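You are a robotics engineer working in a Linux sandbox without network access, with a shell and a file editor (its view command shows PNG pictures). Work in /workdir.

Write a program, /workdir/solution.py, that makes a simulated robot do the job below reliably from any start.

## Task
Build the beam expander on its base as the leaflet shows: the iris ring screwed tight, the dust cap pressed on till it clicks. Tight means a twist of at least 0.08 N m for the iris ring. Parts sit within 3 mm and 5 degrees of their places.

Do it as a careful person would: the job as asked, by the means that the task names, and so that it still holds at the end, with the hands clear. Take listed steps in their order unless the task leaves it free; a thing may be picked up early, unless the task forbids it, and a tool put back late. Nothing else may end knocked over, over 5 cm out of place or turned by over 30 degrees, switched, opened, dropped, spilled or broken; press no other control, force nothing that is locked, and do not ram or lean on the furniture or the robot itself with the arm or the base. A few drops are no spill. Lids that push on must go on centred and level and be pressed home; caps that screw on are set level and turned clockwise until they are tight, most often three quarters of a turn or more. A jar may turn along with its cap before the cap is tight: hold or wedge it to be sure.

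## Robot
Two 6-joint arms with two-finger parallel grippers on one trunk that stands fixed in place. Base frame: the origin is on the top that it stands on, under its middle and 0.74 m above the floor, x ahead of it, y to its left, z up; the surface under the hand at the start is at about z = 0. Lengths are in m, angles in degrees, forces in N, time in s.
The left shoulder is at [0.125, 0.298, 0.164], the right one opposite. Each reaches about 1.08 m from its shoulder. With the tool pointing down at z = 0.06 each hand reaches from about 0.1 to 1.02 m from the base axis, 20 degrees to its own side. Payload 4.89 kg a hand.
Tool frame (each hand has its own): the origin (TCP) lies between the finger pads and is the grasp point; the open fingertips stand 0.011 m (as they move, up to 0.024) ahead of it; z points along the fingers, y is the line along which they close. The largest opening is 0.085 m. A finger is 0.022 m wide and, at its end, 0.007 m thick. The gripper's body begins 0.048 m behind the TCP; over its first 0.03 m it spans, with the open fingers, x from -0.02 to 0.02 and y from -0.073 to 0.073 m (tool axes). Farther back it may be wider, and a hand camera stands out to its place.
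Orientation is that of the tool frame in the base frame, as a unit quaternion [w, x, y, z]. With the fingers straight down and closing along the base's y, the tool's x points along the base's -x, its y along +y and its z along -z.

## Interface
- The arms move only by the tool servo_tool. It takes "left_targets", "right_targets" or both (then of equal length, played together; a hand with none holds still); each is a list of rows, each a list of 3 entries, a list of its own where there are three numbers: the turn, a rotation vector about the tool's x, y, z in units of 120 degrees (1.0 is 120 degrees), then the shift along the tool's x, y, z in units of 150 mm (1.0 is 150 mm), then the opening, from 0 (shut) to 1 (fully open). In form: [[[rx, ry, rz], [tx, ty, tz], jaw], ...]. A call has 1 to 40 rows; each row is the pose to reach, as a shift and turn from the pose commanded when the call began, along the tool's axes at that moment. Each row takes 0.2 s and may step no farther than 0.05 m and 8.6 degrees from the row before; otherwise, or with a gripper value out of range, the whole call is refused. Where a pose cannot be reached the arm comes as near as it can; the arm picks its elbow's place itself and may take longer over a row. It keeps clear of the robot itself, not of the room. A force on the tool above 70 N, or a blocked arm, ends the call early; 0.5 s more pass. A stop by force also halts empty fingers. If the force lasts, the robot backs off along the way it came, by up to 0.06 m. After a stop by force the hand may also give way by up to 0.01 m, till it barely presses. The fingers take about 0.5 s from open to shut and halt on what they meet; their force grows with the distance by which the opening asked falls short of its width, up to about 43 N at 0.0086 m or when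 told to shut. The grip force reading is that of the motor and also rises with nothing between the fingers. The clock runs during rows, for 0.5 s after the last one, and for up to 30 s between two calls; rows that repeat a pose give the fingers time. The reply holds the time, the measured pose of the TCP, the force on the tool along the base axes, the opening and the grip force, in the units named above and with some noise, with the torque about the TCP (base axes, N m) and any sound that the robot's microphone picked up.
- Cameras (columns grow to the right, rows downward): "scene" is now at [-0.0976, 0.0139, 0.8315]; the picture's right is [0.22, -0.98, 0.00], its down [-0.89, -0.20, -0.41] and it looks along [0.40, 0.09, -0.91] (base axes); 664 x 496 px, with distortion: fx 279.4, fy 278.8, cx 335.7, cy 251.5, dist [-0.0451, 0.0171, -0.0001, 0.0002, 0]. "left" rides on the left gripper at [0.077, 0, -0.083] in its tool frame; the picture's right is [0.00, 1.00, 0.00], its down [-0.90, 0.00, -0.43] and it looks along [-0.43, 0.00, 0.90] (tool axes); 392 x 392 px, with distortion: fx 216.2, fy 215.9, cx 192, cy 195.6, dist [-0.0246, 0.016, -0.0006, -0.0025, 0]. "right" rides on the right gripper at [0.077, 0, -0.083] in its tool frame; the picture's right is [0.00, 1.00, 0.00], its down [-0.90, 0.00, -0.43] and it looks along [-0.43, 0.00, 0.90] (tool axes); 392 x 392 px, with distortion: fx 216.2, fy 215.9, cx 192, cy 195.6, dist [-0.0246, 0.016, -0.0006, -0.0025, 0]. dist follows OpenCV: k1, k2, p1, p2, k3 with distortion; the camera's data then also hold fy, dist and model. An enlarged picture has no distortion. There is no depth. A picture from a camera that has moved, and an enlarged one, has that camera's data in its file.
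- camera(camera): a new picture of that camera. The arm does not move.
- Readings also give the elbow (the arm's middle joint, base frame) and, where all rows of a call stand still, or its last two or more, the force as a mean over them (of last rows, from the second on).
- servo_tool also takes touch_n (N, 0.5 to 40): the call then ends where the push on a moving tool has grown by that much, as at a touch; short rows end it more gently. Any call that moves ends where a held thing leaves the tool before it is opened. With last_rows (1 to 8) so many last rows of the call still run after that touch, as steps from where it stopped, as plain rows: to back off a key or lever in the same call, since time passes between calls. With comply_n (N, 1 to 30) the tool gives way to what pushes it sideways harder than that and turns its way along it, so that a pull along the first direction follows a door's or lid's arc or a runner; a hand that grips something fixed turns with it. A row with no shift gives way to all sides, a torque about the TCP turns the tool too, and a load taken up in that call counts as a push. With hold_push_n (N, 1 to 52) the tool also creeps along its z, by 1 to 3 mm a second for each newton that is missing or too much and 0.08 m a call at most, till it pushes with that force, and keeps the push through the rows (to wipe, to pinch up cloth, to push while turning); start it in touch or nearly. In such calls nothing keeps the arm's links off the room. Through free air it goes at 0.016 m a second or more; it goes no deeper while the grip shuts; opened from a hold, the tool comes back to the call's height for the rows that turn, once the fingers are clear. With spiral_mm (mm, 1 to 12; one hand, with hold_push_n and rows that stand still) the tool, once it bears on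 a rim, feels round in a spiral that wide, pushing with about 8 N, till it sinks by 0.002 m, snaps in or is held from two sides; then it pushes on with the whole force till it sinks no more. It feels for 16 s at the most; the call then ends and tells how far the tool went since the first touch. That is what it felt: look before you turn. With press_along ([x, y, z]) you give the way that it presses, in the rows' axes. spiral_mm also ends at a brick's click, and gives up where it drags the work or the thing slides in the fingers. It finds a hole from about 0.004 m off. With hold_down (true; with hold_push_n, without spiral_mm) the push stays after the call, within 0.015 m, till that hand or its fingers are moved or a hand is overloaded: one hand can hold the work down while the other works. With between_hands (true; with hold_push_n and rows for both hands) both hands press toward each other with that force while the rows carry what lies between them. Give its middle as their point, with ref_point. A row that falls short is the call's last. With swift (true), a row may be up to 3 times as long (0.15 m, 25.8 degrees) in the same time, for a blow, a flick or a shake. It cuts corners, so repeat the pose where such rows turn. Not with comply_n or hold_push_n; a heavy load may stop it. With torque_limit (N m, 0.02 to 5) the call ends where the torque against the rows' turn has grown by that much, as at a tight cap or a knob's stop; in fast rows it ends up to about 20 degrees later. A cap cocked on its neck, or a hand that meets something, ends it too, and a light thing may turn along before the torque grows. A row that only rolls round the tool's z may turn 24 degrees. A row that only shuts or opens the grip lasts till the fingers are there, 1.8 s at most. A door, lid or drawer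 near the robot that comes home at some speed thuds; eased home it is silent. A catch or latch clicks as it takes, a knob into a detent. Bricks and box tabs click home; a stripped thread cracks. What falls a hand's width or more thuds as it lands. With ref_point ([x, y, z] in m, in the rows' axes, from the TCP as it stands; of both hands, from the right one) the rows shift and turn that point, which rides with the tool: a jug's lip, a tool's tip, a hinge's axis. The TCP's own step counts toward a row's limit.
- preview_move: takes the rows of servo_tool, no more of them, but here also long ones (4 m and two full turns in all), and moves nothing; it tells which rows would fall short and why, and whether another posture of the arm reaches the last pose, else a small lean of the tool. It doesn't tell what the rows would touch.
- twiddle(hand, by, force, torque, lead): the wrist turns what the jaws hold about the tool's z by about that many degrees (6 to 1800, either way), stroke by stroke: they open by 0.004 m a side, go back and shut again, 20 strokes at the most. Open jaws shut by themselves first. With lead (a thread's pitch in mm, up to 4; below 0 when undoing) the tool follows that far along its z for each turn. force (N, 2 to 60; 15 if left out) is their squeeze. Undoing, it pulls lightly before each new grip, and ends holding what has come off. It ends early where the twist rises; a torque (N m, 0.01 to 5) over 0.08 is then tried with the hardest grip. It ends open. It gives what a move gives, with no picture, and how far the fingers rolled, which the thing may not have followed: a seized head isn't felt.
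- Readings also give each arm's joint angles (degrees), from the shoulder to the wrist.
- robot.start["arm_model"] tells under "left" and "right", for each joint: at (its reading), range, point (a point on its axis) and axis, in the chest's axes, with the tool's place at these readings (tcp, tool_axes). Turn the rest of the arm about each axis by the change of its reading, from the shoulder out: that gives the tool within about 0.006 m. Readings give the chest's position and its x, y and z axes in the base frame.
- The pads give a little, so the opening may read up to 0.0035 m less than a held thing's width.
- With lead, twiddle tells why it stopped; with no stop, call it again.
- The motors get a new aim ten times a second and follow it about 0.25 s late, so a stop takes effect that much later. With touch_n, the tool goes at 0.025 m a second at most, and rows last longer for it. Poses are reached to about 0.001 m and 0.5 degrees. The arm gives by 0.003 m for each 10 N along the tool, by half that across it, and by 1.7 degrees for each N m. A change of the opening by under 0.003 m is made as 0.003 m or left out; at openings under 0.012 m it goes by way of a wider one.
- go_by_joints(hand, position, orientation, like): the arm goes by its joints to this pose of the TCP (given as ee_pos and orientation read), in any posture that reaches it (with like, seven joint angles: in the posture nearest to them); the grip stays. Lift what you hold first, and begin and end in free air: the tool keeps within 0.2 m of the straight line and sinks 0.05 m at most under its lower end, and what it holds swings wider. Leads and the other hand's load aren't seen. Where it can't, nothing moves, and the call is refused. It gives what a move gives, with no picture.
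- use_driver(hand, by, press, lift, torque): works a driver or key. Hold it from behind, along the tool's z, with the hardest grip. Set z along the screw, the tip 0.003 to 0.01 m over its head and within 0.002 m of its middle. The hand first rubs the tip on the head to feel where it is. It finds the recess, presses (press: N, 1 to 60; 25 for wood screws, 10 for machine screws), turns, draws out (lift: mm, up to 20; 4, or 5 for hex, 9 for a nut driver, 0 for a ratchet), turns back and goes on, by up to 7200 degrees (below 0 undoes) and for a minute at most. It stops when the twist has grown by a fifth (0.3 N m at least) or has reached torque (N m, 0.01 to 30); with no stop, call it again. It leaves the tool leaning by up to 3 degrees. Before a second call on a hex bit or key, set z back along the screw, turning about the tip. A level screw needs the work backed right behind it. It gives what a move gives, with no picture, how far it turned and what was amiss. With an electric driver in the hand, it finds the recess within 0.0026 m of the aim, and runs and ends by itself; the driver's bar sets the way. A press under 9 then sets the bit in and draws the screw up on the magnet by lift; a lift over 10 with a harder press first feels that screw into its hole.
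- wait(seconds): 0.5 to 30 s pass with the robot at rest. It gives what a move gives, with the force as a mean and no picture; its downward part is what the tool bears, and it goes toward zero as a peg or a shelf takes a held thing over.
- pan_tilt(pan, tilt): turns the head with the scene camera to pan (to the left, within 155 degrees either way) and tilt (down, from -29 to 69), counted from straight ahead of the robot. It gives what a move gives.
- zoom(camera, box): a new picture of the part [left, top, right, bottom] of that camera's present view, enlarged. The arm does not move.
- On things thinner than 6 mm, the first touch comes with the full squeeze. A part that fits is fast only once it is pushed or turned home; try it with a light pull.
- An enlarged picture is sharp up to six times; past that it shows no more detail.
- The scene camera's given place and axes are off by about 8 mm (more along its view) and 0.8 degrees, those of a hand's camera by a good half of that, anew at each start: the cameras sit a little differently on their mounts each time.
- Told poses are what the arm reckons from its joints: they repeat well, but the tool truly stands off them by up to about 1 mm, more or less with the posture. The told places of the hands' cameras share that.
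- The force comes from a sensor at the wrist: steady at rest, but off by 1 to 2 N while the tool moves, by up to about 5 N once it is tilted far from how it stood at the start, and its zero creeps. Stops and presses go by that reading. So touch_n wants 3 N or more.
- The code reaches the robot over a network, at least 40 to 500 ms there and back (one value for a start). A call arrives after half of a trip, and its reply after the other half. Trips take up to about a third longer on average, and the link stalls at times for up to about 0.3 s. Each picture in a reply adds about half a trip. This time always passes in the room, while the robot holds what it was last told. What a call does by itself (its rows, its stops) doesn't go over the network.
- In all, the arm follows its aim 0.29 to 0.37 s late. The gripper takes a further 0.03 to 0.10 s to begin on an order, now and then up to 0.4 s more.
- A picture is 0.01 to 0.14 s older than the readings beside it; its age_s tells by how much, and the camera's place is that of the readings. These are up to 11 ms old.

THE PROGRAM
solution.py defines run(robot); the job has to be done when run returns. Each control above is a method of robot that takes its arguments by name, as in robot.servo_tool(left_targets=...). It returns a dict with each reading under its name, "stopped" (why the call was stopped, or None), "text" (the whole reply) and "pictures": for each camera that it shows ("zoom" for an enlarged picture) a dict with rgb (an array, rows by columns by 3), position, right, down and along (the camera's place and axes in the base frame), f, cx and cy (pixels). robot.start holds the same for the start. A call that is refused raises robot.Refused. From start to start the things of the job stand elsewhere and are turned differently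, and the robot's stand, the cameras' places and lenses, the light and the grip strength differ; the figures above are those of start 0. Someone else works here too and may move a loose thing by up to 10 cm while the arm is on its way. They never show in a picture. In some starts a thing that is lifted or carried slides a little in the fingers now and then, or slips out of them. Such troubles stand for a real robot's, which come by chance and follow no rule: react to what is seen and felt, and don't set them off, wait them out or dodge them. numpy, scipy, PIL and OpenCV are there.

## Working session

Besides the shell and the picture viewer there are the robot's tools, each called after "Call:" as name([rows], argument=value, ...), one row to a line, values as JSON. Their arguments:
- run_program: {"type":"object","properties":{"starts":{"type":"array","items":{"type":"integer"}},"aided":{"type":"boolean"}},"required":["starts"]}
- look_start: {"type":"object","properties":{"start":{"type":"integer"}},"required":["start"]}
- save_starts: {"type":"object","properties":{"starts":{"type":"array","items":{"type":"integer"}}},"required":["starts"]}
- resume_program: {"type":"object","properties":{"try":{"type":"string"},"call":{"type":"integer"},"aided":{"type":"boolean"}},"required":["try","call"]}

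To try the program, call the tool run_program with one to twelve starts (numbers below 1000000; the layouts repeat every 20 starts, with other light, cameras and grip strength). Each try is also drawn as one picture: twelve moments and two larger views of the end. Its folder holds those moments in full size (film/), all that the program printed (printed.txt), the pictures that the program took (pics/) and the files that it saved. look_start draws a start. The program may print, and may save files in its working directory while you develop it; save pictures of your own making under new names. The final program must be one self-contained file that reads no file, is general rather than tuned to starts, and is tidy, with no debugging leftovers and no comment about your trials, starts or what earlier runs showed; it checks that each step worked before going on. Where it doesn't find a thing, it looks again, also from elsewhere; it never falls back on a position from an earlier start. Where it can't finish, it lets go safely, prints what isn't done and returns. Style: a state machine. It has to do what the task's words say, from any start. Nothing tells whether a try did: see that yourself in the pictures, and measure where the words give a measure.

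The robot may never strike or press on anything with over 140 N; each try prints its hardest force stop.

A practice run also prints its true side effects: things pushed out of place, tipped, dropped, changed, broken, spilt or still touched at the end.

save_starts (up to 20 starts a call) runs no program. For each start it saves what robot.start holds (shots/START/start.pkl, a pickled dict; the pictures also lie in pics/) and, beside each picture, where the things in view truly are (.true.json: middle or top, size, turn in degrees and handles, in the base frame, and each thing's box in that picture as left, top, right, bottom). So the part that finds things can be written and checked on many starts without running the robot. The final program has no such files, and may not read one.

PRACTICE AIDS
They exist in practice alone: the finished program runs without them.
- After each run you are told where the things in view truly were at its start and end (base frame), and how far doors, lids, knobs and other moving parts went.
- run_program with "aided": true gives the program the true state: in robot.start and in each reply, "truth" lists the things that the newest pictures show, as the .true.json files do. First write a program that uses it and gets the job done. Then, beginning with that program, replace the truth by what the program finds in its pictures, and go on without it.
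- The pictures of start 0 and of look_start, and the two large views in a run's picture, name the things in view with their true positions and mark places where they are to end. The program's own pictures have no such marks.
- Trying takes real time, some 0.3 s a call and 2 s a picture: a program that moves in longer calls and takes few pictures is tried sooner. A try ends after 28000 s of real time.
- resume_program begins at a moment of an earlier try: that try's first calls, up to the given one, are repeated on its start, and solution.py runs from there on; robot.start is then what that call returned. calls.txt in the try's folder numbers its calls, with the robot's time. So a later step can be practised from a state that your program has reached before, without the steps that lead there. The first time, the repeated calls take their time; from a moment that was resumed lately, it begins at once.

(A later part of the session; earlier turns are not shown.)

```bash
cd /workdir/dev; cat p40_arm.py p50_bench.py p60_calib.py
```

```text
# ---------------------------------------------------------------- arms

FULL_OPENING = 85.0
SHOULDER_HEIGHT, UPPER_ARM, FOREARM, WRIST_OFFSET, WRIST_LINK, HAND_LENGTH = 164, 425, 392, 134, 100, 242
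NEAREST_REACH, ARM_SPANS, ROLL_LIMIT = 268, (160, 795), 166
PARK_HEIGHT = 430.0


class Trouble(Exception):
    """A step did not work out; the state machine decides what to try next."""


class Dropped(Trouble):
    """The part has left the fingers."""


class Unseen(Trouble):
    """A picture does not show what it should."""


def hand_spheres(opening):
    """The gripper and its camera as spheres (x, y, z, radius) in the tool's frame."""
    half, tip = opening / 2, fingertip(opening)
    side = [(6, half + 4, tip - 6, 6), (-6, half + 4, tip - 6, 6), (0, half + 6, tip - 22, 12),
            (0, half + 17, tip - 48, 17), (0, half / 2 + 42, -48, 17), (0, 58, -70, 18), (0, 22, -85, 25)]
    middle = [(0, 0, -72, 26), (0, 0, -115, 42), (0, 0, -160, 44), (0, 0, -200, 44), (-40, 0, -103, 26),
              (79, 0, -100, 27), (52, 0, -112, 14)]
    return np.array(side + [(x, -y, z, r) for x, y, z, r in side] + middle, float)


class Hand:
    """One arm with its gripper and camera."""

    def __init__(self, robot, side):
        self.robot, self.side = robot, side
        self.inward = 1 if side == "right" else -1
        self.foot = 1000 * np.array([*robot.start["arm_model"][side]["point"][0][:2], 0])
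        self.mount = CAMERA_MOUNT
        self.rest = self._high_pose(-self.inward * 145, 540)
        self.calibrated = self.parked = self.clicked = False
        self.load = None          # the part in the fingers, posed in the tool's frame
        self.asked_opening = FULL_OPENING
        self._read(robot.start)
        self.aim = self.pose

    # Readings

    def _read(self, reply):
        w, x, y, z = reply[self.side + "_orientation"]
        self.pose = frame(1000 * np.array(reply[self.side + "_ee_pos"]), Rotation.from_quat([x, y, z, w]).as_matrix())
        self.opening = 1000 * reply[self.side + "_width"]
        self.force = np.array(reply[self.side + "_wrist_force"])
        self.moment = np.array(reply[self.side + "_moment"])
        self.stopped, self.text = reply["stopped"], reply["text"]
        self.clicked |= any(line.startswith("heard") and ("snap" in line or "click" in line)
                            for line in self.text.splitlines())

    def wait(self, seconds=0.5):
        self._read(self.robot.wait(seconds=seconds))

    def look(self, point, radius):
        """An enlarged picture of what lies within radius of a point."""
        lens = self.robot.start["pictures"][self.side]
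        q = apply(inverse(self.pose @ self.mount), point)
        size = np.array(lens["rgb"].shape[1::-1])
        half = np.clip(lens["f"] * radius * np.linalg.norm(q) / q[2] ** 2, size.min() / 12, size.min() / 2)
        middle = np.clip([lens["cx"], lens["cy"]] + lens["f"] * q[:2] / q[2], half, size - half)
        box = [int(v) for v in np.r_[middle - half, middle + half]]
        picture = self.robot.zoom(camera=self.side, box=box)["pictures"]["zoom"]
        tool = frame(self.pose[:3, 3], camera_pose(picture)[:3, :3] @ CAMERA_MOUNT[:3, :3].T)
        return View(picture, tool @ self.mount, tool)

    def screens(self, with_load=False):
        """What of the hand may hide things from its camera."""
        load = [(self.load.kind.shape, self.pose @ self.load.pose)] if with_load and self.load else []
        return [(fingers(self.opening), self.pose)] + load

    # Kinematics

    def posture(self, T):
        """The arm's joints (shoulder, elbow, three of the wrist), its heading and the last joint's angle."""
        wrist = T[:3, 3] - HAND_LENGTH * T[:3, 2]
        out = (wrist - self.foot) * [1, 1, 0]
        reach = max(np.linalg.norm(out), WRIST_OFFSET + 1)
        bearing = heading(out) - self.inward * np.degrees(np.arcsin(WRIST_OFFSET / reach))
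        ahead, left = rot(Z, bearing)[:, :2].T
        link = unit(np.cross(T[:3, 2], left))
        bend = wrist - WRIST_LINK * link
        first = bend - self.inward * WRIST_OFFSET * left
        shoulder = self.foot + SHOULDER_HEIGHT * Z
        span = np.clip(np.linalg.norm(first - shoulder), 100, UPPER_ARM + FOREARM - 1)
        along = (UPPER_ARM ** 2 - FOREARM ** 2 + span ** 2) / (2 * span)
        line = unit(first - shoulder)
        elbow = shoulder + along * line + np.sqrt(max(UPPER_ARM ** 2 - along ** 2, 0)) * np.cross(line, left)
        roll = np.degrees(np.arctan2(T[:3, 1] @ link, -T[:3, 0] @ link))
        return (shoulder + self.inward * WRIST_OFFSET * left, elbow, first, bend, wrist), bearing, roll

    def reaches(self, T):
        (shoulder, _, first, bend, wrist), _, roll = self.posture(T)
        nearest = NEAREST_REACH - np.clip(wrist[2] - HAND_LENGTH - 60, 0, 120) / 4
        return (np.linalg.norm((wrist - self.foot)[:2]) > nearest and bend[2] > 65 and abs(roll) < ROLL_LIMIT
                and ARM_SPANS[0] < np.linalg.norm(first - shoulder) < ARM_SPANS[1])

    def strain(self, T):
        """How awkward a pose is: near the end of the last joint's range, or of the arm's reach."""
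        (shoulder, _, first, _, _), _, roll = self.posture(T)
        return abs(roll) / 60 + max(np.linalg.norm(first - shoulder) - 700, 0) / 20

    def raised(self, T, height):
        """The pose taken up to a height, and as far towards the arm's foot as it must be to stay in reach."""
        out = unit((T[:3, 3] - HAND_LENGTH * T[:3, 2] - self.foot) * [1, 1, 0])
        poses = [shifted(T, (height - T[2, 3]) * Z - back * out) for back in range(0, 200, 15)]
        return next(filter(self.reaches, poses), poses[0])

    def spheres(self, T, opening):
        """The hand and the arm as spheres in the base frame."""
        (shoulder, elbow, first, bend, wrist), _, _ = self.posture(T)
        own = hand_spheres(opening)
        offset = shoulder - self.foot - SHOULDER_HEIGHT * Z
        links = [(wrist, bend, 3, 52), (bend, first, 4, 52), (first, elbow, 8, 48),
                 (elbow + offset, (elbow + offset + shoulder) / 2, 4, 62)]
        return np.vstack([np.c_[apply(T, own[:, :3]), own[:, 3]]]
                         + [np.c_[np.linspace(a, b, count), np.full(count, r)] for a, b, count, r in links])

    def path(self, A, B, step=40.0, turn=7.5, round_foot=False):
        """Poses from A to B, straight or round the arm's foot, turning the way that the last joint allows."""
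        (_, from_bearing, from_roll), (_, to_bearing, to_roll) = self.posture(A), self.posture(B)
        swing = wrap(to_bearing) - wrap(from_bearing)
        spin = wrap(tool_yaw(B) - tool_yaw(A) - swing + to_roll - from_roll) + swing - to_roll + from_roll
        rest = rotvec(A[:3, :3].T @ rot(Z, -spin) @ B[:3, :3])
        a, b = A[:3, 3] - self.foot, B[:3, 3] - self.foot
        arc = wrap(heading(b) - heading(a) - swing) + swing if round_foot else 0.0
        b = rot(Z, -arc) @ b
        length = np.linalg.norm(b - a) + abs(np.radians(arc)) * max(np.linalg.norm(a[:2]), np.linalg.norm(b[:2]))
        count = int(np.ceil(max(length / step, (abs(spin) + np.linalg.norm(rest)) / turn, 1)))
        shares = np.arange(1, count + 1) / count
        if count > 2 and step > 10:
            speeds = np.r_[0.3, 0.7, np.ones(count - 2), 0.7, 0.3]
            shares = np.cumsum(speeds) / speeds.sum()
        return [frame(self.foot + rot(Z, s * arc) @ (a + s * (b - a)), rot(Z, s * spin) @ A[:3, :3] @ rot(rest, s))
                for s in shares]

    # Motion

    def _rows(self, poses):
        steps = [inverse(self.aim) @ T for T in poses]
        jaw = float(np.clip(self.asked_opening / FULL_OPENING, 0, 1))
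        return {self.side + "_targets": [[(rotvec(S[:3, :3]) / 120).tolist(), (S[:3, 3] / 150).tolist(), jaw]
                                         for S in steps]}

    def play(self, poses, **options):
        """Run through the poses.  Returns False if a touch or a twist ended the move early."""
        while poses:
            turned = [np.linalg.norm(rotvec(self.aim[:3, :3].T @ T[:3, :3])) > 165 for T in poses[:40]]
            count = turned.index(True) if any(turned) else len(turned)
            self._read(self.robot.servo_tool(**self._rows(poses[:count]), **options))
            if self.load and self.opening < self.asked_opening + 1.2:
                self.aim, lost, self.load = self.pose, self.load, None
                raise Dropped(f"the {lost.kind.name} slipped out of the fingers")
            if self.stopped:
                self.aim = self.pose
                return False
            goal, poses = poses[count - 1], poses[count:]
            self._track(goal, options)
        return True

    def _track(self, goal, options):
        """The rows count from the commanded pose, which is not told: follow it through the readings' scatter."""
        gap = inverse(goal) @ self.pose
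        if "hold_push_n" in options or np.linalg.norm(gap[:3, 3]) > 3 or "out of reach" in self.text:
            self.aim = self.pose
        elif "touch_n" in options:
            self.aim = goal
        else:
            self.aim = nudged(goal, np.clip(np.r_[gap[:3, 3], rotvec(gap[:3, :3])], -1, 1) * np.repeat([0.3, 0.1], 3))

    def follow(self, legs, step):
        """Move freely along (goal, whether round the foot) legs and come to rest at the last goal."""
        poses, start = [], self.aim
        for goal, round_foot in legs:
            poses += self.path(start, goal, step, round_foot=round_foot)
            start = goal
        self.parked = False
        if not self.play(poses + [goal]):
            raise Trouble(f"the {self.side} arm was stopped: {self.stopped}")
        gap = inverse(goal) @ self.pose
        if np.linalg.norm(gap[:3, 3]) > 5 or np.linalg.norm(rotvec(gap[:3, :3])) > 3:
            raise Trouble(f"the {self.side} arm fell short of its goal")

    def go(self, goal, step=40.0):
        self.follow([(goal, False)], step)

    def feel(self, *legs, force=5.0):
        """Move along (goal, mm a row) legs till the push has grown by force.  Returns True if it did."""
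        poses, start = [], self.aim
        for goal, step in legs:
            poses += self.path(start, goal, step)
            start = goal
        return not self.play(poses, touch_n=force)

    def set_opening(self, opening):
        self.asked_opening = opening
        self.play([self.aim] * 2)

    def grip(self, part):
        """Shut on a part and take it as the load; the pads bring its axis into their middle plane."""
        width = part.kind.shape.width
        self.set_opening(width - 4.5)
        if not -2.5 < self.opening - width < 1.5:
            self.set_opening(width + 10)
            raise Trouble(f"the fingers did not get the {part.kind.name}")
        held = Part(part.kind, inverse(self.pose) @ part.pose)
        axis, middle = held.pose[:3, 2], held.middle()
        held.pose = shifted(turned(held.pose, turn_onto(axis, axis * [1, 0, 1]), middle), -middle[1] * Y)
        self.load, self.clicked = held, False

    def release(self, gap=8.0):
        opening, self.load = self.load.kind.shape.width + gap, None
        self.set_opening(opening)

    def tighten(self, torque, lead):
        """Turn what lies between the fingers clockwise.  Returns True if the twist rose to the torque."""
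        self.load = None
        self._read(self.robot.twiddle(hand=self.side, by=1440, force=15, torque=torque, lead=lead))
        self.aim, self.asked_opening = self.pose, self.opening
        return "torque asked" in (self.stopped or "")

    def push(self, force):
        self.play([self.aim] * 10, hold_push_n=force)

    def back_off(self, height):
        """Go straight up from a contact, in which the arm has given way by an unknown amount."""
        self.play(self.path(self.aim, shifted(self.aim, height * Z), 8) + [shifted(self.aim, height * Z)])
        self.aim = self.pose

    def _high_pose(self, bearing, reach=400):
        return pointing_down(self.foot + rot(Z, bearing) @ (reach * X) + PARK_HEIGHT * Z, bearing)

    def park(self):
        """Swing the arm back over its own side, out of the other arm's way and of the head camera's view."""
        if not self.parked:
            front = self._high_pose(np.clip(heading(self.aim[:3, 3] - self.foot), -50, 50))
            up = self.raised(self.aim, max(self.aim[2, 3], 330))
            behind = self._high_pose(-self.inward * 130)
            self.follow([(up, False), (front, False), (behind, True), (self.rest, False)], 44)
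            self.parked = True

    def unpark(self):
        if self.parked:
            self.follow([(self._high_pose(-self.inward * 130), False), (self._high_pose(self.inward * 35), True)], 44)


# ---------------------------------------------------------------- the bench

MAST = [(0, 0, 52, 65), *[(x, 0, 36, 112) for x in (48, 0, -48, -96)],
        *[(-0.23 * (z - 140), 0, 24, z) for z in range(160, 900, 40)]]
HEAD_AREA = np.array([-40, -640]), np.array([720, 640])
SEARCH_RANGE = 135
LIKELY_PART = 0.35


class Bench:
    """What stands on the table.  Obstacles are posts: (x, y, radius, top)."""

    def __init__(self, robot):
        self.robot = robot
        self.hands = [Hand(robot, "right"), Hand(robot, "left")]
        self.base = self.stand = None
        self.built = []                # posed in the base's own frame
        self.loose, self.backdrop = [], []
        self.head_error = np.zeros(3)
        self.spoilt = []               # tool poses that have led to trouble

    def tower(self, *more):
        """The base with what has been built on it, in the base's own frame."""
        return Assembly([(BASE.shape, np.eye(4))] + [(part.kind.shape, part.pose) for part in (*self.built, *more)])

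    def missing(self):
        """How many parts of each kind are neither built in nor known to lie somewhere."""
        return Counter(kind for kind, _ in STEPS) - Counter(part.kind for part in self.built + self.loose)

    def floor(self, point):
        """The height of what a part over this point lies on."""
        if np.linalg.norm(point[:2] - self.base[:2, 3]) < 55:
            return 12.0
        on_stand = self.stand and np.all(abs(apply(inverse(self.stand.pose), point)[:2]) < (68, 18))
        return 26.0 if on_stand else 0.0

    # Finding things

    def head_plan(self):
        """The table as the head camera sees it, joined from enlarged pictures."""
        self.robot.pan_tilt(pan=0, tilt=62)
        lens = self.robot.camera(camera="scene")["pictures"]["scene"]
        whole = View(lens, camera_pose(lens))
        corners = whole.project(np.array([[a[0], b[1], 0] for a in HEAD_AREA for b in HEAD_AREA]))
        first, size = np.maximum(corners.min(0), 0), whole.size / 5
        last = np.minimum(corners.max(0), whole.size) - size
        columns, rows = (np.linspace(a, b, 1 + int(np.ceil((b - a) / (n - 6)))) for a, b, n in zip(first, last, size))
        boxes = [[int(k) for k in (u, v, u + size[0], v + size[1])] for u in columns for v in rows]
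        tiles = [self.robot.zoom(camera="scene", box=box)["pictures"]["zoom"] for box in boxes]
        return Plan([View(tile, shifted(camera_pose(tile), self.head_error)) for tile in tiles], *HEAD_AREA)

    def hand_plan(self, hand, point):
        """The table round a point, as a hand's camera sees it from above."""
        view = hand.look(point, 1.2 * SEARCH_RANGE)
        plan = Plan([view], point[:2] - SEARCH_RANGE, point[:2] + SEARCH_RANGE)
        plan.exclude(self.backdrop)
        return plan

    def survey(self):
        """Find the leaflet, the base, the rod stand and the loose parts with the head camera."""
        for hand in self.hands:
            hand.park()
        plan = self.head_plan()
        self.backdrop = plan.backdrop()
        plan.exclude(self.backdrop)
        self._find_base(plan)
        hidden, self.loose = [part for part in self.loose if not plan.shows(part.middle())], []
        self.gather(plan)
        self.loose += [part for part in hidden if self.missing()[part.kind] and self._vacant(part)]

    def _find_base(self, plan):
        yaws = np.arange(-42, 45, 6) + (0 if self.base is None else yaw_of(self.base))
        fits = [locate(plan, self.tower(), [upright(T[:3, 3], yaw) for yaw in yaws], 8, (4, 4, 0, 0, 0, 5))
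                for T in plan.spot(BASE, UPRIGHT, 2)]
        fit = max(fits, key=lambda fit: fit.score, default=Fit(None))
        if self.base is None:
            if fit.score < GOOD_FIT:
                raise Trouble("the base is not in view")
            green = cv2.blur(plan.masks["green"].astype(np.float32), (13, 13))
            self.base = max((fit.pose @ upright((0, 0, 0), turn) for turn in (0, 90, 180, 270)),
                            key=lambda T: plan.sample(green, plan.project(apply(T, [FIBRE_TIP]))))
        elif fit.score > GOOD_FIT and apart(fit.pose, self.base) > 8:
            self.base = fit.pose

    def _find_rods(self, plan):
        """Find the rod stand and the rods that stand in it."""
        worth, stand = max(plan.recognise(STAND, [UPRIGHT]), key=lambda entry: entry[0], default=(0, None))
        if worth > LIKELY_PART:
            self.stand, self.loose = stand, [part for part in self.loose if not part.is_standing_rod()]
        for at in STAND_HOLES * bool(self.stand):
            rod = Part(ROD, self.stand.pose @ upright((*at, 4)))
            screens = [(STAND.shape, self.stand.pose), (self.tower(), self.base)]
            if self.missing()[ROD] and self._vacant(rod):
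                if refine([plan], ROD.shape, rod.pose, (2, 2, 0, 2, 2, 0), screens, pivot=10).score > GOOD_FIT:
                    self.loose.append(rod)

    def gather(self, plan):
        """Take the missing parts that a plan shows in among the loose ones."""
        plan.exclude([(*self.base[:2, 3], 29, self.tower().height)])
        if self.missing()[ROD]:
            self._find_rods(plan)
        plan.exclude([post for part in self._standing_about() for post in part.posts()])
        found = [entry for kind in self.missing()
                 for entry in plan.recognise(kind, [LYING] if kind is ROD else [UPRIGHT, LYING], self.floor)]
        for worth, part in sorted(found, key=lambda entry: -entry[0]):
            if worth > LIKELY_PART and self.missing()[part.kind] and self._vacant(part):
                self.loose.append(part)

    def _vacant(self, part):
        return all(np.linalg.norm(part.middle() - other.middle()) > 20 for other in self.loose)

    def _standing_about(self):
        return self.loose + [self.stand] * bool(self.stand)

    def correct_head(self, error):
        """Move all that the head camera has seen by the error that a hand's camera has found."""
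        self.head_error = self.head_error + error
        self.backdrop = [np.add(post, [*error[:2], 0, 0]) for post in self.backdrop]
        for part in self._standing_about():
            part.pose = shifted(part.pose, error)

    # Keeping clear

    def posts(self, but=None):
        """All obstacles but one part, or but the base with what is on it."""
        posts = [*MAST, *self.backdrop] + [(*hand.foot[:2], 85, 240) for hand in self.hands]
        posts += [post for part in self._standing_about() if part is not but for post in part.posts()]
        if but is not BASE:
            posts += [(*apply(self.base, x * X)[:2], radius, top) for x, radius, top in BASE_POSTS]
            posts += [post for part in self.built for post in Part(part.kind, self.base @ part.pose).posts()]
        return np.array(posts, float)

    def room(self, hand, poses, opening, posts, load=None):
        """The least gap between the arm (with a load) at these poses and the posts or the other, parked arm."""
        spheres = [hand.spheres(T, opening) for T in poses]
        spheres = np.vstack(spheres + [Part(load.kind, T @ load.pose).spine() for T in poses if load])
        aside = np.linalg.norm(spheres[:, None, :2] - posts[:, :2], axis=2) - posts[:, 2]
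        above = spheres[:, 2:3] - posts[:, 3]
        gaps = np.where((aside > 0) & (above > 0), np.hypot(aside, above), np.maximum(aside, above)).min(1)
        other = next(other for other in self.hands if other is not hand)
        theirs = other.spheres(other.rest, FULL_OPENING)
        between = (np.linalg.norm(spheres[:, None, :3] - theirs[:, :3], axis=2) - theirs[:, 3]).min(1) - 15
        return (np.minimum(gaps, between) - spheres[:, 3]).min()

    def best(self, hand, options, opening, but=None, enough=16.0):
        """Of several options (each a list of tool poses) the roomiest and handiest one, with its rating."""
        rated, posts = [(-np.inf, None)], self.posts(but)
        for poses in options:
            if all(hand.reaches(T) for T in poses):
                room = self.room(hand, poses, opening, posts)
                strain = max(hand.strain(T) for T in poses)
                spoilt = sum(apart(T, poses[0]) < 30 and np.linalg.norm(rotvec(T[:3, :3].T @ poses[0][:3, :3])) < 20
                             for T in self.spoilt)
                if room > 1:
                    rated.append((min(room, enough) - strain - 8 * spoilt, poses))
        return max(rated, key=lambda entry: entry[0])

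    def best_hand(self, options, opening=FULL_OPENING):
        """The hand that does best at one of these tool poses, and the pose; or None twice."""
        rated = [(*self.best(hand, [[T] for T in options], opening), hand) for hand in self.hands]
        _, poses, hand = max(rated, key=lambda entry: entry[0] - 4 * entry[2].parked)
        return (hand, poses[0]) if poses else (None, None)

    def use(self, hand):
        """Only one arm is over the table at a time."""
        for other in self.hands:
            if other is not hand:
                other.park()
        hand.unpark()

    def travel(self, hand, goal, margin=14.0):
        """Go up, across and down to the goal, by the lowest way that is clear."""
        start, load, posts, ways = hand.aim, hand.load, self.posts(), []
        lowest = 185.0
        if load:
            lowest = 45 + max(T[2, 3] - Part(load.kind, T @ load.pose).heights()[0] for T in (start, goal))
        margin = min(margin, self.room(hand, [start, goal], hand.asked_opening, posts, load) - 1)
        for height in np.arange(max(goal[2, 3], lowest), 490, 20):
            up, over = hand.raised(start, max(height, start[2, 3])), hand.raised(goal, height)
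            for round_foot in (False, True):
                across = hand.path(up, over, 25, 12, round_foot)
                if all(hand.reaches(T) for T in across[1:]):
                    poses = hand.path(start, up, 25) + across + hand.path(over, goal, 25)
                    ways.append((min(self.room(hand, poses, hand.asked_opening, posts, load), margin), up, over, round_foot))
            if any(way[0] == margin for way in ways):
                break
        room, up, over, round_foot = max(ways, key=lambda way: way[0], default=(-np.inf, None, None, None))
        if room < min(margin, 2):
            raise Trouble(f"the {hand.side} arm has no clear way")
        legs = [(T, T is over and round_foot) for T, before in ((up, start), (over, up), (goal, over))
                if T is goal or not np.allclose(T, before, atol=1e-3)]
        hand.follow(legs, step=30 if load else 42)


# ---------------------------------------------------------------- hand camera calibration

# Where the top of the base is put in the tool's frame, the tool's turn and its tilt.
CALIBRATION_VIEWS = [((40, 0, 130), 0, 0), ((0, 0, 60), 0, 0), ((70, 0, 70), 0, 0), ((30, 60, 90), 0, 0),
                     ((30, -60, 90), 0, 0), ((20, 0, 60), -80, 0), ((0, 0, 60), -40, 30), ((30, 0, 70), 0, -12),
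                     ((0, 0, 60), 40, 30), ((20, 0, 60), 80, 0), ((50, 0, 60), 160, 0), ((50, 0, 60), -160, 0)]


def adjust_mount(sightings, base):
    """The base's pose and the camera's mount that best explain edges seen from several tool poses."""
    def unpack(x):
        return upright(base[:3, 3] + x[:3], yaw_of(base) + x[3]), nudged(CAMERA_MOUNT, x[4:])

    def misfit(x):
        pose, mount = unpack(x)
        terms = [x[4:] / np.repeat([6, 1], 3), [pose[2, 3] / 0.5]]
        for edges, pixels, normals, weights in sightings:
            edges.view.camera = edges.view.tool @ mount
            off = ((edges.pixels(pose) - pixels) * normals).sum(1) / edges.view.scale(base[:3, 3]) / 0.15
            terms.append(np.sign(off) * np.sqrt(2 * (np.hypot(1, off) - 1) * weights * 3 / len(off)))
        return np.concatenate(terms)

    return unpack(least_squares(misfit, np.zeros(10)).x)


def calibrate(bench, hand):
    """Find how the hand's camera sits on its mount, and with that where the base stands."""
    shape, sightings = BASE.shape, []
    hand.asked_opening = FULL_OPENING

    def viewpoints(yaw):
        top = apply(bench.base, shape.height * Z)
        poses = [facing(top, spot, yaw + turn, tilt) for spot, turn, tilt in CALIBRATION_VIEWS]
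        return [T if hand.reaches(T) and bench.room(hand, [T], FULL_OPENING, bench.posts()) > 15 else None for T in poses]

    natural = heading(bench.base[:3, 3] - hand.foot)
    yaw = max(natural + np.array([0, -30, 30, -60, 60, -90, 90, -120, 120]),
              key=lambda yaw: sum(T is not None for T in viewpoints(yaw)[:10]))
    for index in range(len(CALIBRATION_VIEWS)):
        T = viewpoints(yaw)[index]
        if T is None or len(sightings) == 10:
            continue
        bench.travel(hand, T)
        view = hand.look(apply(bench.base, 48 * Z), 38 if sightings else 60)
        turns = (0,) if sightings else (-6, 0, 6)
        guesses = [bench.base @ upright((0, 0, 0), turn) for turn in turns]
        fit = locate(view, shape, guesses, 12 if sightings else 30, (6, 6, 8, 1, 1, 4), hand.screens())
        fit = refine([view], shape, fit.pose, (6, 6, 8, 1, 1, 4), hand.screens())
        if fit.score < GOOD_FIT:
            continue
        edges = visible_edges(view, shape, fit.pose, hand.screens())
        offsets, weights, normals = edges.find(fit.pose, 1.2)
        sightings.append((edges, edges.pixels(fit.pose) + offsets[:, None] * normals, normals, weights))
        bench.base, hand.mount = adjust_mount(sightings, upright(fit.pose[:3, 3] * [1, 1, 0], yaw_of(fit.pose)))
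    if len(sightings) < 6:
        raise Trouble(f"the {hand.side} camera saw the base too seldom")
    hand.calibrated = True
```

```bash
cd /workdir/dev; cat p70_handling.py
```

```text
# ---------------------------------------------------------------- planning how to move a part

FINGER_GAP = 10.0                               # how much wider than a part the fingers open to take it
SHIFTING_TILTS = (0, 20, -20, 35, -35, 55)
TURNING_TILTS = ((-35, 55), (55, -35))          # at the pick and at the put-down: a quarter turn


@dataclass
class Move:
    """A way to take a part, and either seat it or put it down again handier."""
    hand: Hand
    part: Part
    grasp: np.ndarray
    viewpoint: np.ndarray
    last_tilt: float
    seating: bool


def corner_drop(tilt):
    """How far a tilted fingertip's corner lies under its middle."""
    return 11 * abs(np.sin(np.radians(tilt)))


def grasps(part, tilt, last_tilt, seating):
    """The tool poses that take a part with one tilt, such that it can be let go with another."""
    kind, pitch, turn = part.kind, part.pitch(), np.sign(last_tilt - tilt)
    axis = heading(part.pose[:3, 2])
    if pitch == LYING:
        yaws = [axis + 90 + 90 * turn] if turn and kind in ONE_WAY else [axis, axis + 180]
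        low = 0.8 if kind is ROD else 2 if turn else max(2, kind.shape.width / 2 - 12)
        aside, half = 0.0, kind.shape.height / 2
    else:
        yaws = yaw_of(part.pose) + np.arange(0, 360, 90 if kind.square else 15)
        low = kind.low if seating else 2
        aside, half = (3 if kind.square else -8) * np.sin(np.radians(tilt)), kind.shape.width / 2
    if turn:
        aside = turn * (half - (58 if kind is ROD else 2) - corner_drop(last_tilt))
    tips = np.r_[part.middle()[:2], part.heights()[0] + low + corner_drop(tilt)]
    return [facing(tips + rot(Z, yaw) @ (aside * X), fingertip(kind.shape.width) * Z, yaw, tilt) for yaw in yaws]


def viewpoint(part, grasp):
    """A pose over a grasp from which the camera looks down on the part."""
    over = shifted(grasp, 65 * Z)
    gap = (part.middle() - (over @ CAMERA_MOUNT)[:3, 3]) * [0.6, 0.6, 0]
    return shifted(over, unit(gap) * min(np.linalg.norm(gap), 45))


def squared_up(kind, pose):
    """The same pose of a held part, counted with its y along the fingers' closing line."""
    if kind not in ONE_WAY and pose[2, 2] > 0.2:
        pose = kind.reversed(pose)
    spin = heading(pose[:3, :3].T @ Y) - 90
    return pose @ upright((0, 0, 0), 90 * round(spin / 90) if kind.square else spin)


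def seatings(bench, kind, seat, held):
    """For each way round: the tool's pose with the part seated, above the tower, and beside that to look."""
    caged = kind is not ROD and any(part.kind is ROD and part.heights()[1] > seat[2] for part in bench.built)
    rise = max(bench.tower().height - seat[2], kind.entry) + (22 if kind is ROD else 10)
    options = []
    for turn in range(0, 360, 90 if caged else 15):
        seated = bench.base @ upright(seat, turn) @ inverse(held)
        back = unit(-seated[:3, 0] * [1, 1, 0]) * (1 if tool_tilt(seated) < 20 else -1.6)
        over = shifted(seated, rise * Z)
        options.append([seated, over, shifted(over, (kind.radius + 22) * back)])
    return options


def best_seating(bench, hand, kind, seat, held):
    return bench.best(hand, seatings(bench, kind, seat, held), kind.shape.width + 8, None if kind is ROD else BASE)


def ways_to_take(part):
    """Tilt at the pick, tilt at the end, whether it ends on the seat, and what speaks against it."""
    kind, pitch = part.kind, part.pitch()
    shifts = [(tilt, tilt, False, 8 + abs(tilt) / 15) for tilt in SHIFTING_TILTS]
    if pitch == UPRIGHT:
        return [(tilt, tilt, True, tilt / 15) for tilt in kind.tilts] + shifts * (kind is not ROD)
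    turns = [(-35, 55, True, 0)] if kind is ROD else [(*tilts, False, 0) for tilts in TURNING_TILTS]
    return turns + shifts


def plan_move(bench, kind, seat):
    """The best way to get a loose part of this kind nearer to its seat, or None."""
    rated = [(-np.inf, None)]
    for part in (part for part in bench.loose if part.kind is kind):
        for tilt, last_tilt, seating, cost in ways_to_take(part):
            for hand in bench.hands:
                options = [[G, viewpoint(part, G), hand.raised(G, 220)]
                           for G in grasps(part, tilt, last_tilt, seating) if hand.reaches(G)]
                rating, poses = bench.best(hand, options, kind.shape.width + FINGER_GAP, part)
                if poses and seating:
                    held = squared_up(kind, inverse(poses[0]) @ part.pose)
                    rating = min(rating, best_seating(bench, hand, kind, seat, held)[0] + 4)
                if np.isfinite(rating):
                    rated.append((rating - cost - 3 * hand.parked, Move(hand, part, *poses[:2], last_tilt, seating)))
    return max(rated, key=lambda entry: entry[0])[1]


def settled(part, at, floor=0.0):
    """The pose that a part, held about level, takes when put down over a point."""
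    axis = part.pose[:3, 2]
    level = unit(axis * ([1, 1, 0] if part.pitch() == LYING else [0, 0, 1]))
    flat = Part(part.kind, turned(part.pose, turn_onto(axis, level), part.middle()))
    return shifted(flat.pose, np.r_[at - flat.middle()[:2], floor - flat.heights()[0]])


def putting_down(bench, hand, tilt):
    """The tool's pose for putting its load on a roomy spot that both arms reach well."""
    load, posts = hand.load, bench.posts()
    spots = np.mgrid[180:460:15, -240:241:15].reshape(2, -1).T
    room = (np.linalg.norm(spots[:, None] - posts[:, :2], axis=2) - posts[:, 2] - np.minimum(posts[:, 3], 150) / 3).min(1)
    reach = np.min([np.linalg.norm(spots - other.foot[:2], axis=1) for other in bench.hands], 0)
    worth = np.minimum(room, 70) - np.linalg.norm(spots - hand.pose[:2, 3], axis=1) / 30 - np.maximum(380 - reach, 0)
    options = []
    for at in spots[np.argsort(-worth)[:30:6]]:
        for yaw in range(0, 360, 20):
            pose = settled(Part(load.kind, pointing_down((0, 0, 0), yaw, tilt) @ load.pose), at)
            options.append([shifted(pose @ inverse(load.pose), z * Z) for z in (0, 40)])
    options = [poses for poses in options
               if bench.room(hand, poses[:1], load.kind.shape.width, posts, load) > 5] or options
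    return bench.best(hand, options, load.kind.shape.width + FINGER_GAP, enough=35)[1]


# ---------------------------------------------------------------- measuring with a hand's camera

def look_at(hand, part, margin):
    """A view of a part, or of the head of a standing rod, and the shape that is to be seen in it."""
    shape = part.kind.shape
    if part.is_standing_rod():
        return hand.look(apply(part.pose, 118 * Z), 8 + margin), ROD_HEAD
    return hand.look(part.middle(), np.hypot(part.kind.radius, shape.height / 2) + margin), shape


def find_close_up(hand, part):
    """Fit a part near where it is thought to be.  One that has fallen may lie the other way round."""
    (view, shape), kind = look_at(hand, part, 16), part.kind
    turns = (-4, 0, 4) if kind.square or part.pitch() == LYING else (0,)
    fits = [locate(view, shape, [turned(pose, rot(Z, turn), part.middle()) for turn in turns], 14,
                   (5, 5, 0.5, 0, 0, 3), hand.screens(), pivot=kind.shape.height / 2)
            for pose in [part.pose, kind.reversed(part.pose)][:1 + (kind in ONE_WAY)]]
    return fits[-1] if fits[-1].score > fits[0].score + 0.08 else fits[0]


def measure_load(hand):
    """Find how the part sits in the fingers: the grip turns it a little, and it may have slid down."""
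    kind, screens = hand.load.kind, hand.screens()
    standing_rod = Part(kind, hand.pose @ hand.load.pose).is_standing_rod()
    held = squared_up(kind, hand.load.pose)
    view, shape = look_at(hand, Part(kind, shifted(hand.pose @ held, -5 * Z)), 10)
    prior = view.tool @ held
    guesses = [shifted(prior, -slide * Z) for slide in np.arange(-3, 30 if standing_rod else 12, 1.5)]
    grip = np.clip(apply(inverse(held), 10 * Z)[2], 0, kind.shape.height)
    spread = (0.2, 1, 10, 0, 0, 0) if standing_rod else (0.5, 1, 5, 2, 4, 2)
    fit = locate(view, shape, guesses, 1.0, spread, screens, pivot=grip, prior=prior, yaw=tool_yaw(view.tool))
    if fit.score < GOOD_FIT:
        raise Unseen(f"the {kind.name} is not seen in the fingers")
    hand.load.pose = inverse(view.tool) @ (swung_to_foot(hand, fit.pose) if standing_rod else fit.pose)


def swung_to_foot(hand, pose):
    """A held rod's pose, turned about its head so that it ends at the first rim that shows along its shaft."""
    foot, head = pose[:3, 3], apply(pose, ROD.shape.height * Z)
    view = hand.look(foot, 15)
    near = unit((view.camera[:3, 3] - foot) * [1, 1, 0])
    rim = np.array([rot(Z, turn) @ near for turn in range(-60, 61, 10)])
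    feet = foot + np.outer(np.arange(-8, 8, 0.1), near)
    inner, outer = (view.sample(view.lifted, view.project(feet[:, None] + radius * rim + 0.9 * Z)).mean(1)
                    for radius in (2.7, 3.3))
    steps = ndimage.gaussian_filter1d(np.linalg.norm(outer - inner, axis=1), 1)
    peaks = find_peaks(steps, prominence=max(6, steps.max() / 5))[0]
    return turned(pose, turn_onto(pose[:3, 2], head - feet[peaks[0]]), head) if len(peaks) else pose


def measure_tower(bench, hand, height, *more):
    """Find the base again from the edges of what stands on it, round about this height."""
    view, tower, screens = hand.look(apply(bench.base, height * Z), 36), bench.tower(*more), hand.screens(True)
    fit = refine([view], tower, bench.base, (3, 3, 0.3, 0, 0, 2), screens, height)
    if fit.score < CLEAR_FIT:
        guesses = [bench.base @ upright((0, 0, 0), turn) for turn in (-4, 0, 4)]
        fit = locate(view, tower, guesses, 12, (3, 3, 0.3, 0, 0, 2), screens, pivot=height)
    if fit.score < GOOD_FIT:
        raise Unseen("the base is not where it was")
    bench.base = fit.pose
    return view


def tower_views(bench):
    """Tool poses from which the camera looks down into the tower."""
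    top = apply(bench.base, max(bench.tower().height, 151) * Z)
    return [facing(top, spot, yaw_of(bench.base) + turn, tilt)
            for spot, tilt in (((48, 0, 45), 0), ((10, 0, 70), 25)) for turn in range(0, 360, 45)]


def search_views(point):
    """Tool poses from which the camera sees the table round a point, clear of the fingers."""
    spot = apply(CAMERA_MOUNT, (0, -90, 320))
    return [facing(point, spot, yaw, tilt) for tilt in (40, 20) for yaw in range(0, 360, 30)]


def is_seated(bench, hand, part):
    """Whether the picture shows a part, posed in the base's frame, at that place."""
    if part.kind is ROD:
        view, shape = look_at(hand, Part(ROD, bench.base @ part.pose), 8)
    else:
        view, shape = measure_tower(bench, hand, part.heights()[1] - 5, part), part.kind.shape
    seat = bench.base @ part.pose
    spread = (1, 1, 3, 0, 0, 0) if part.kind is ROD else (1, 1, 3, 4, 4, 2)
    fit = refine([view], shape, seat, spread, [*hand.screens(), (bench.tower(), bench.base)])
    top = part.kind.shape.height * Z
    return (fit.score > GOOD_FIT and lean_of(fit.pose) < 4
            and np.linalg.norm(apply(fit.pose, top) - apply(seat, top)) < 2)
```

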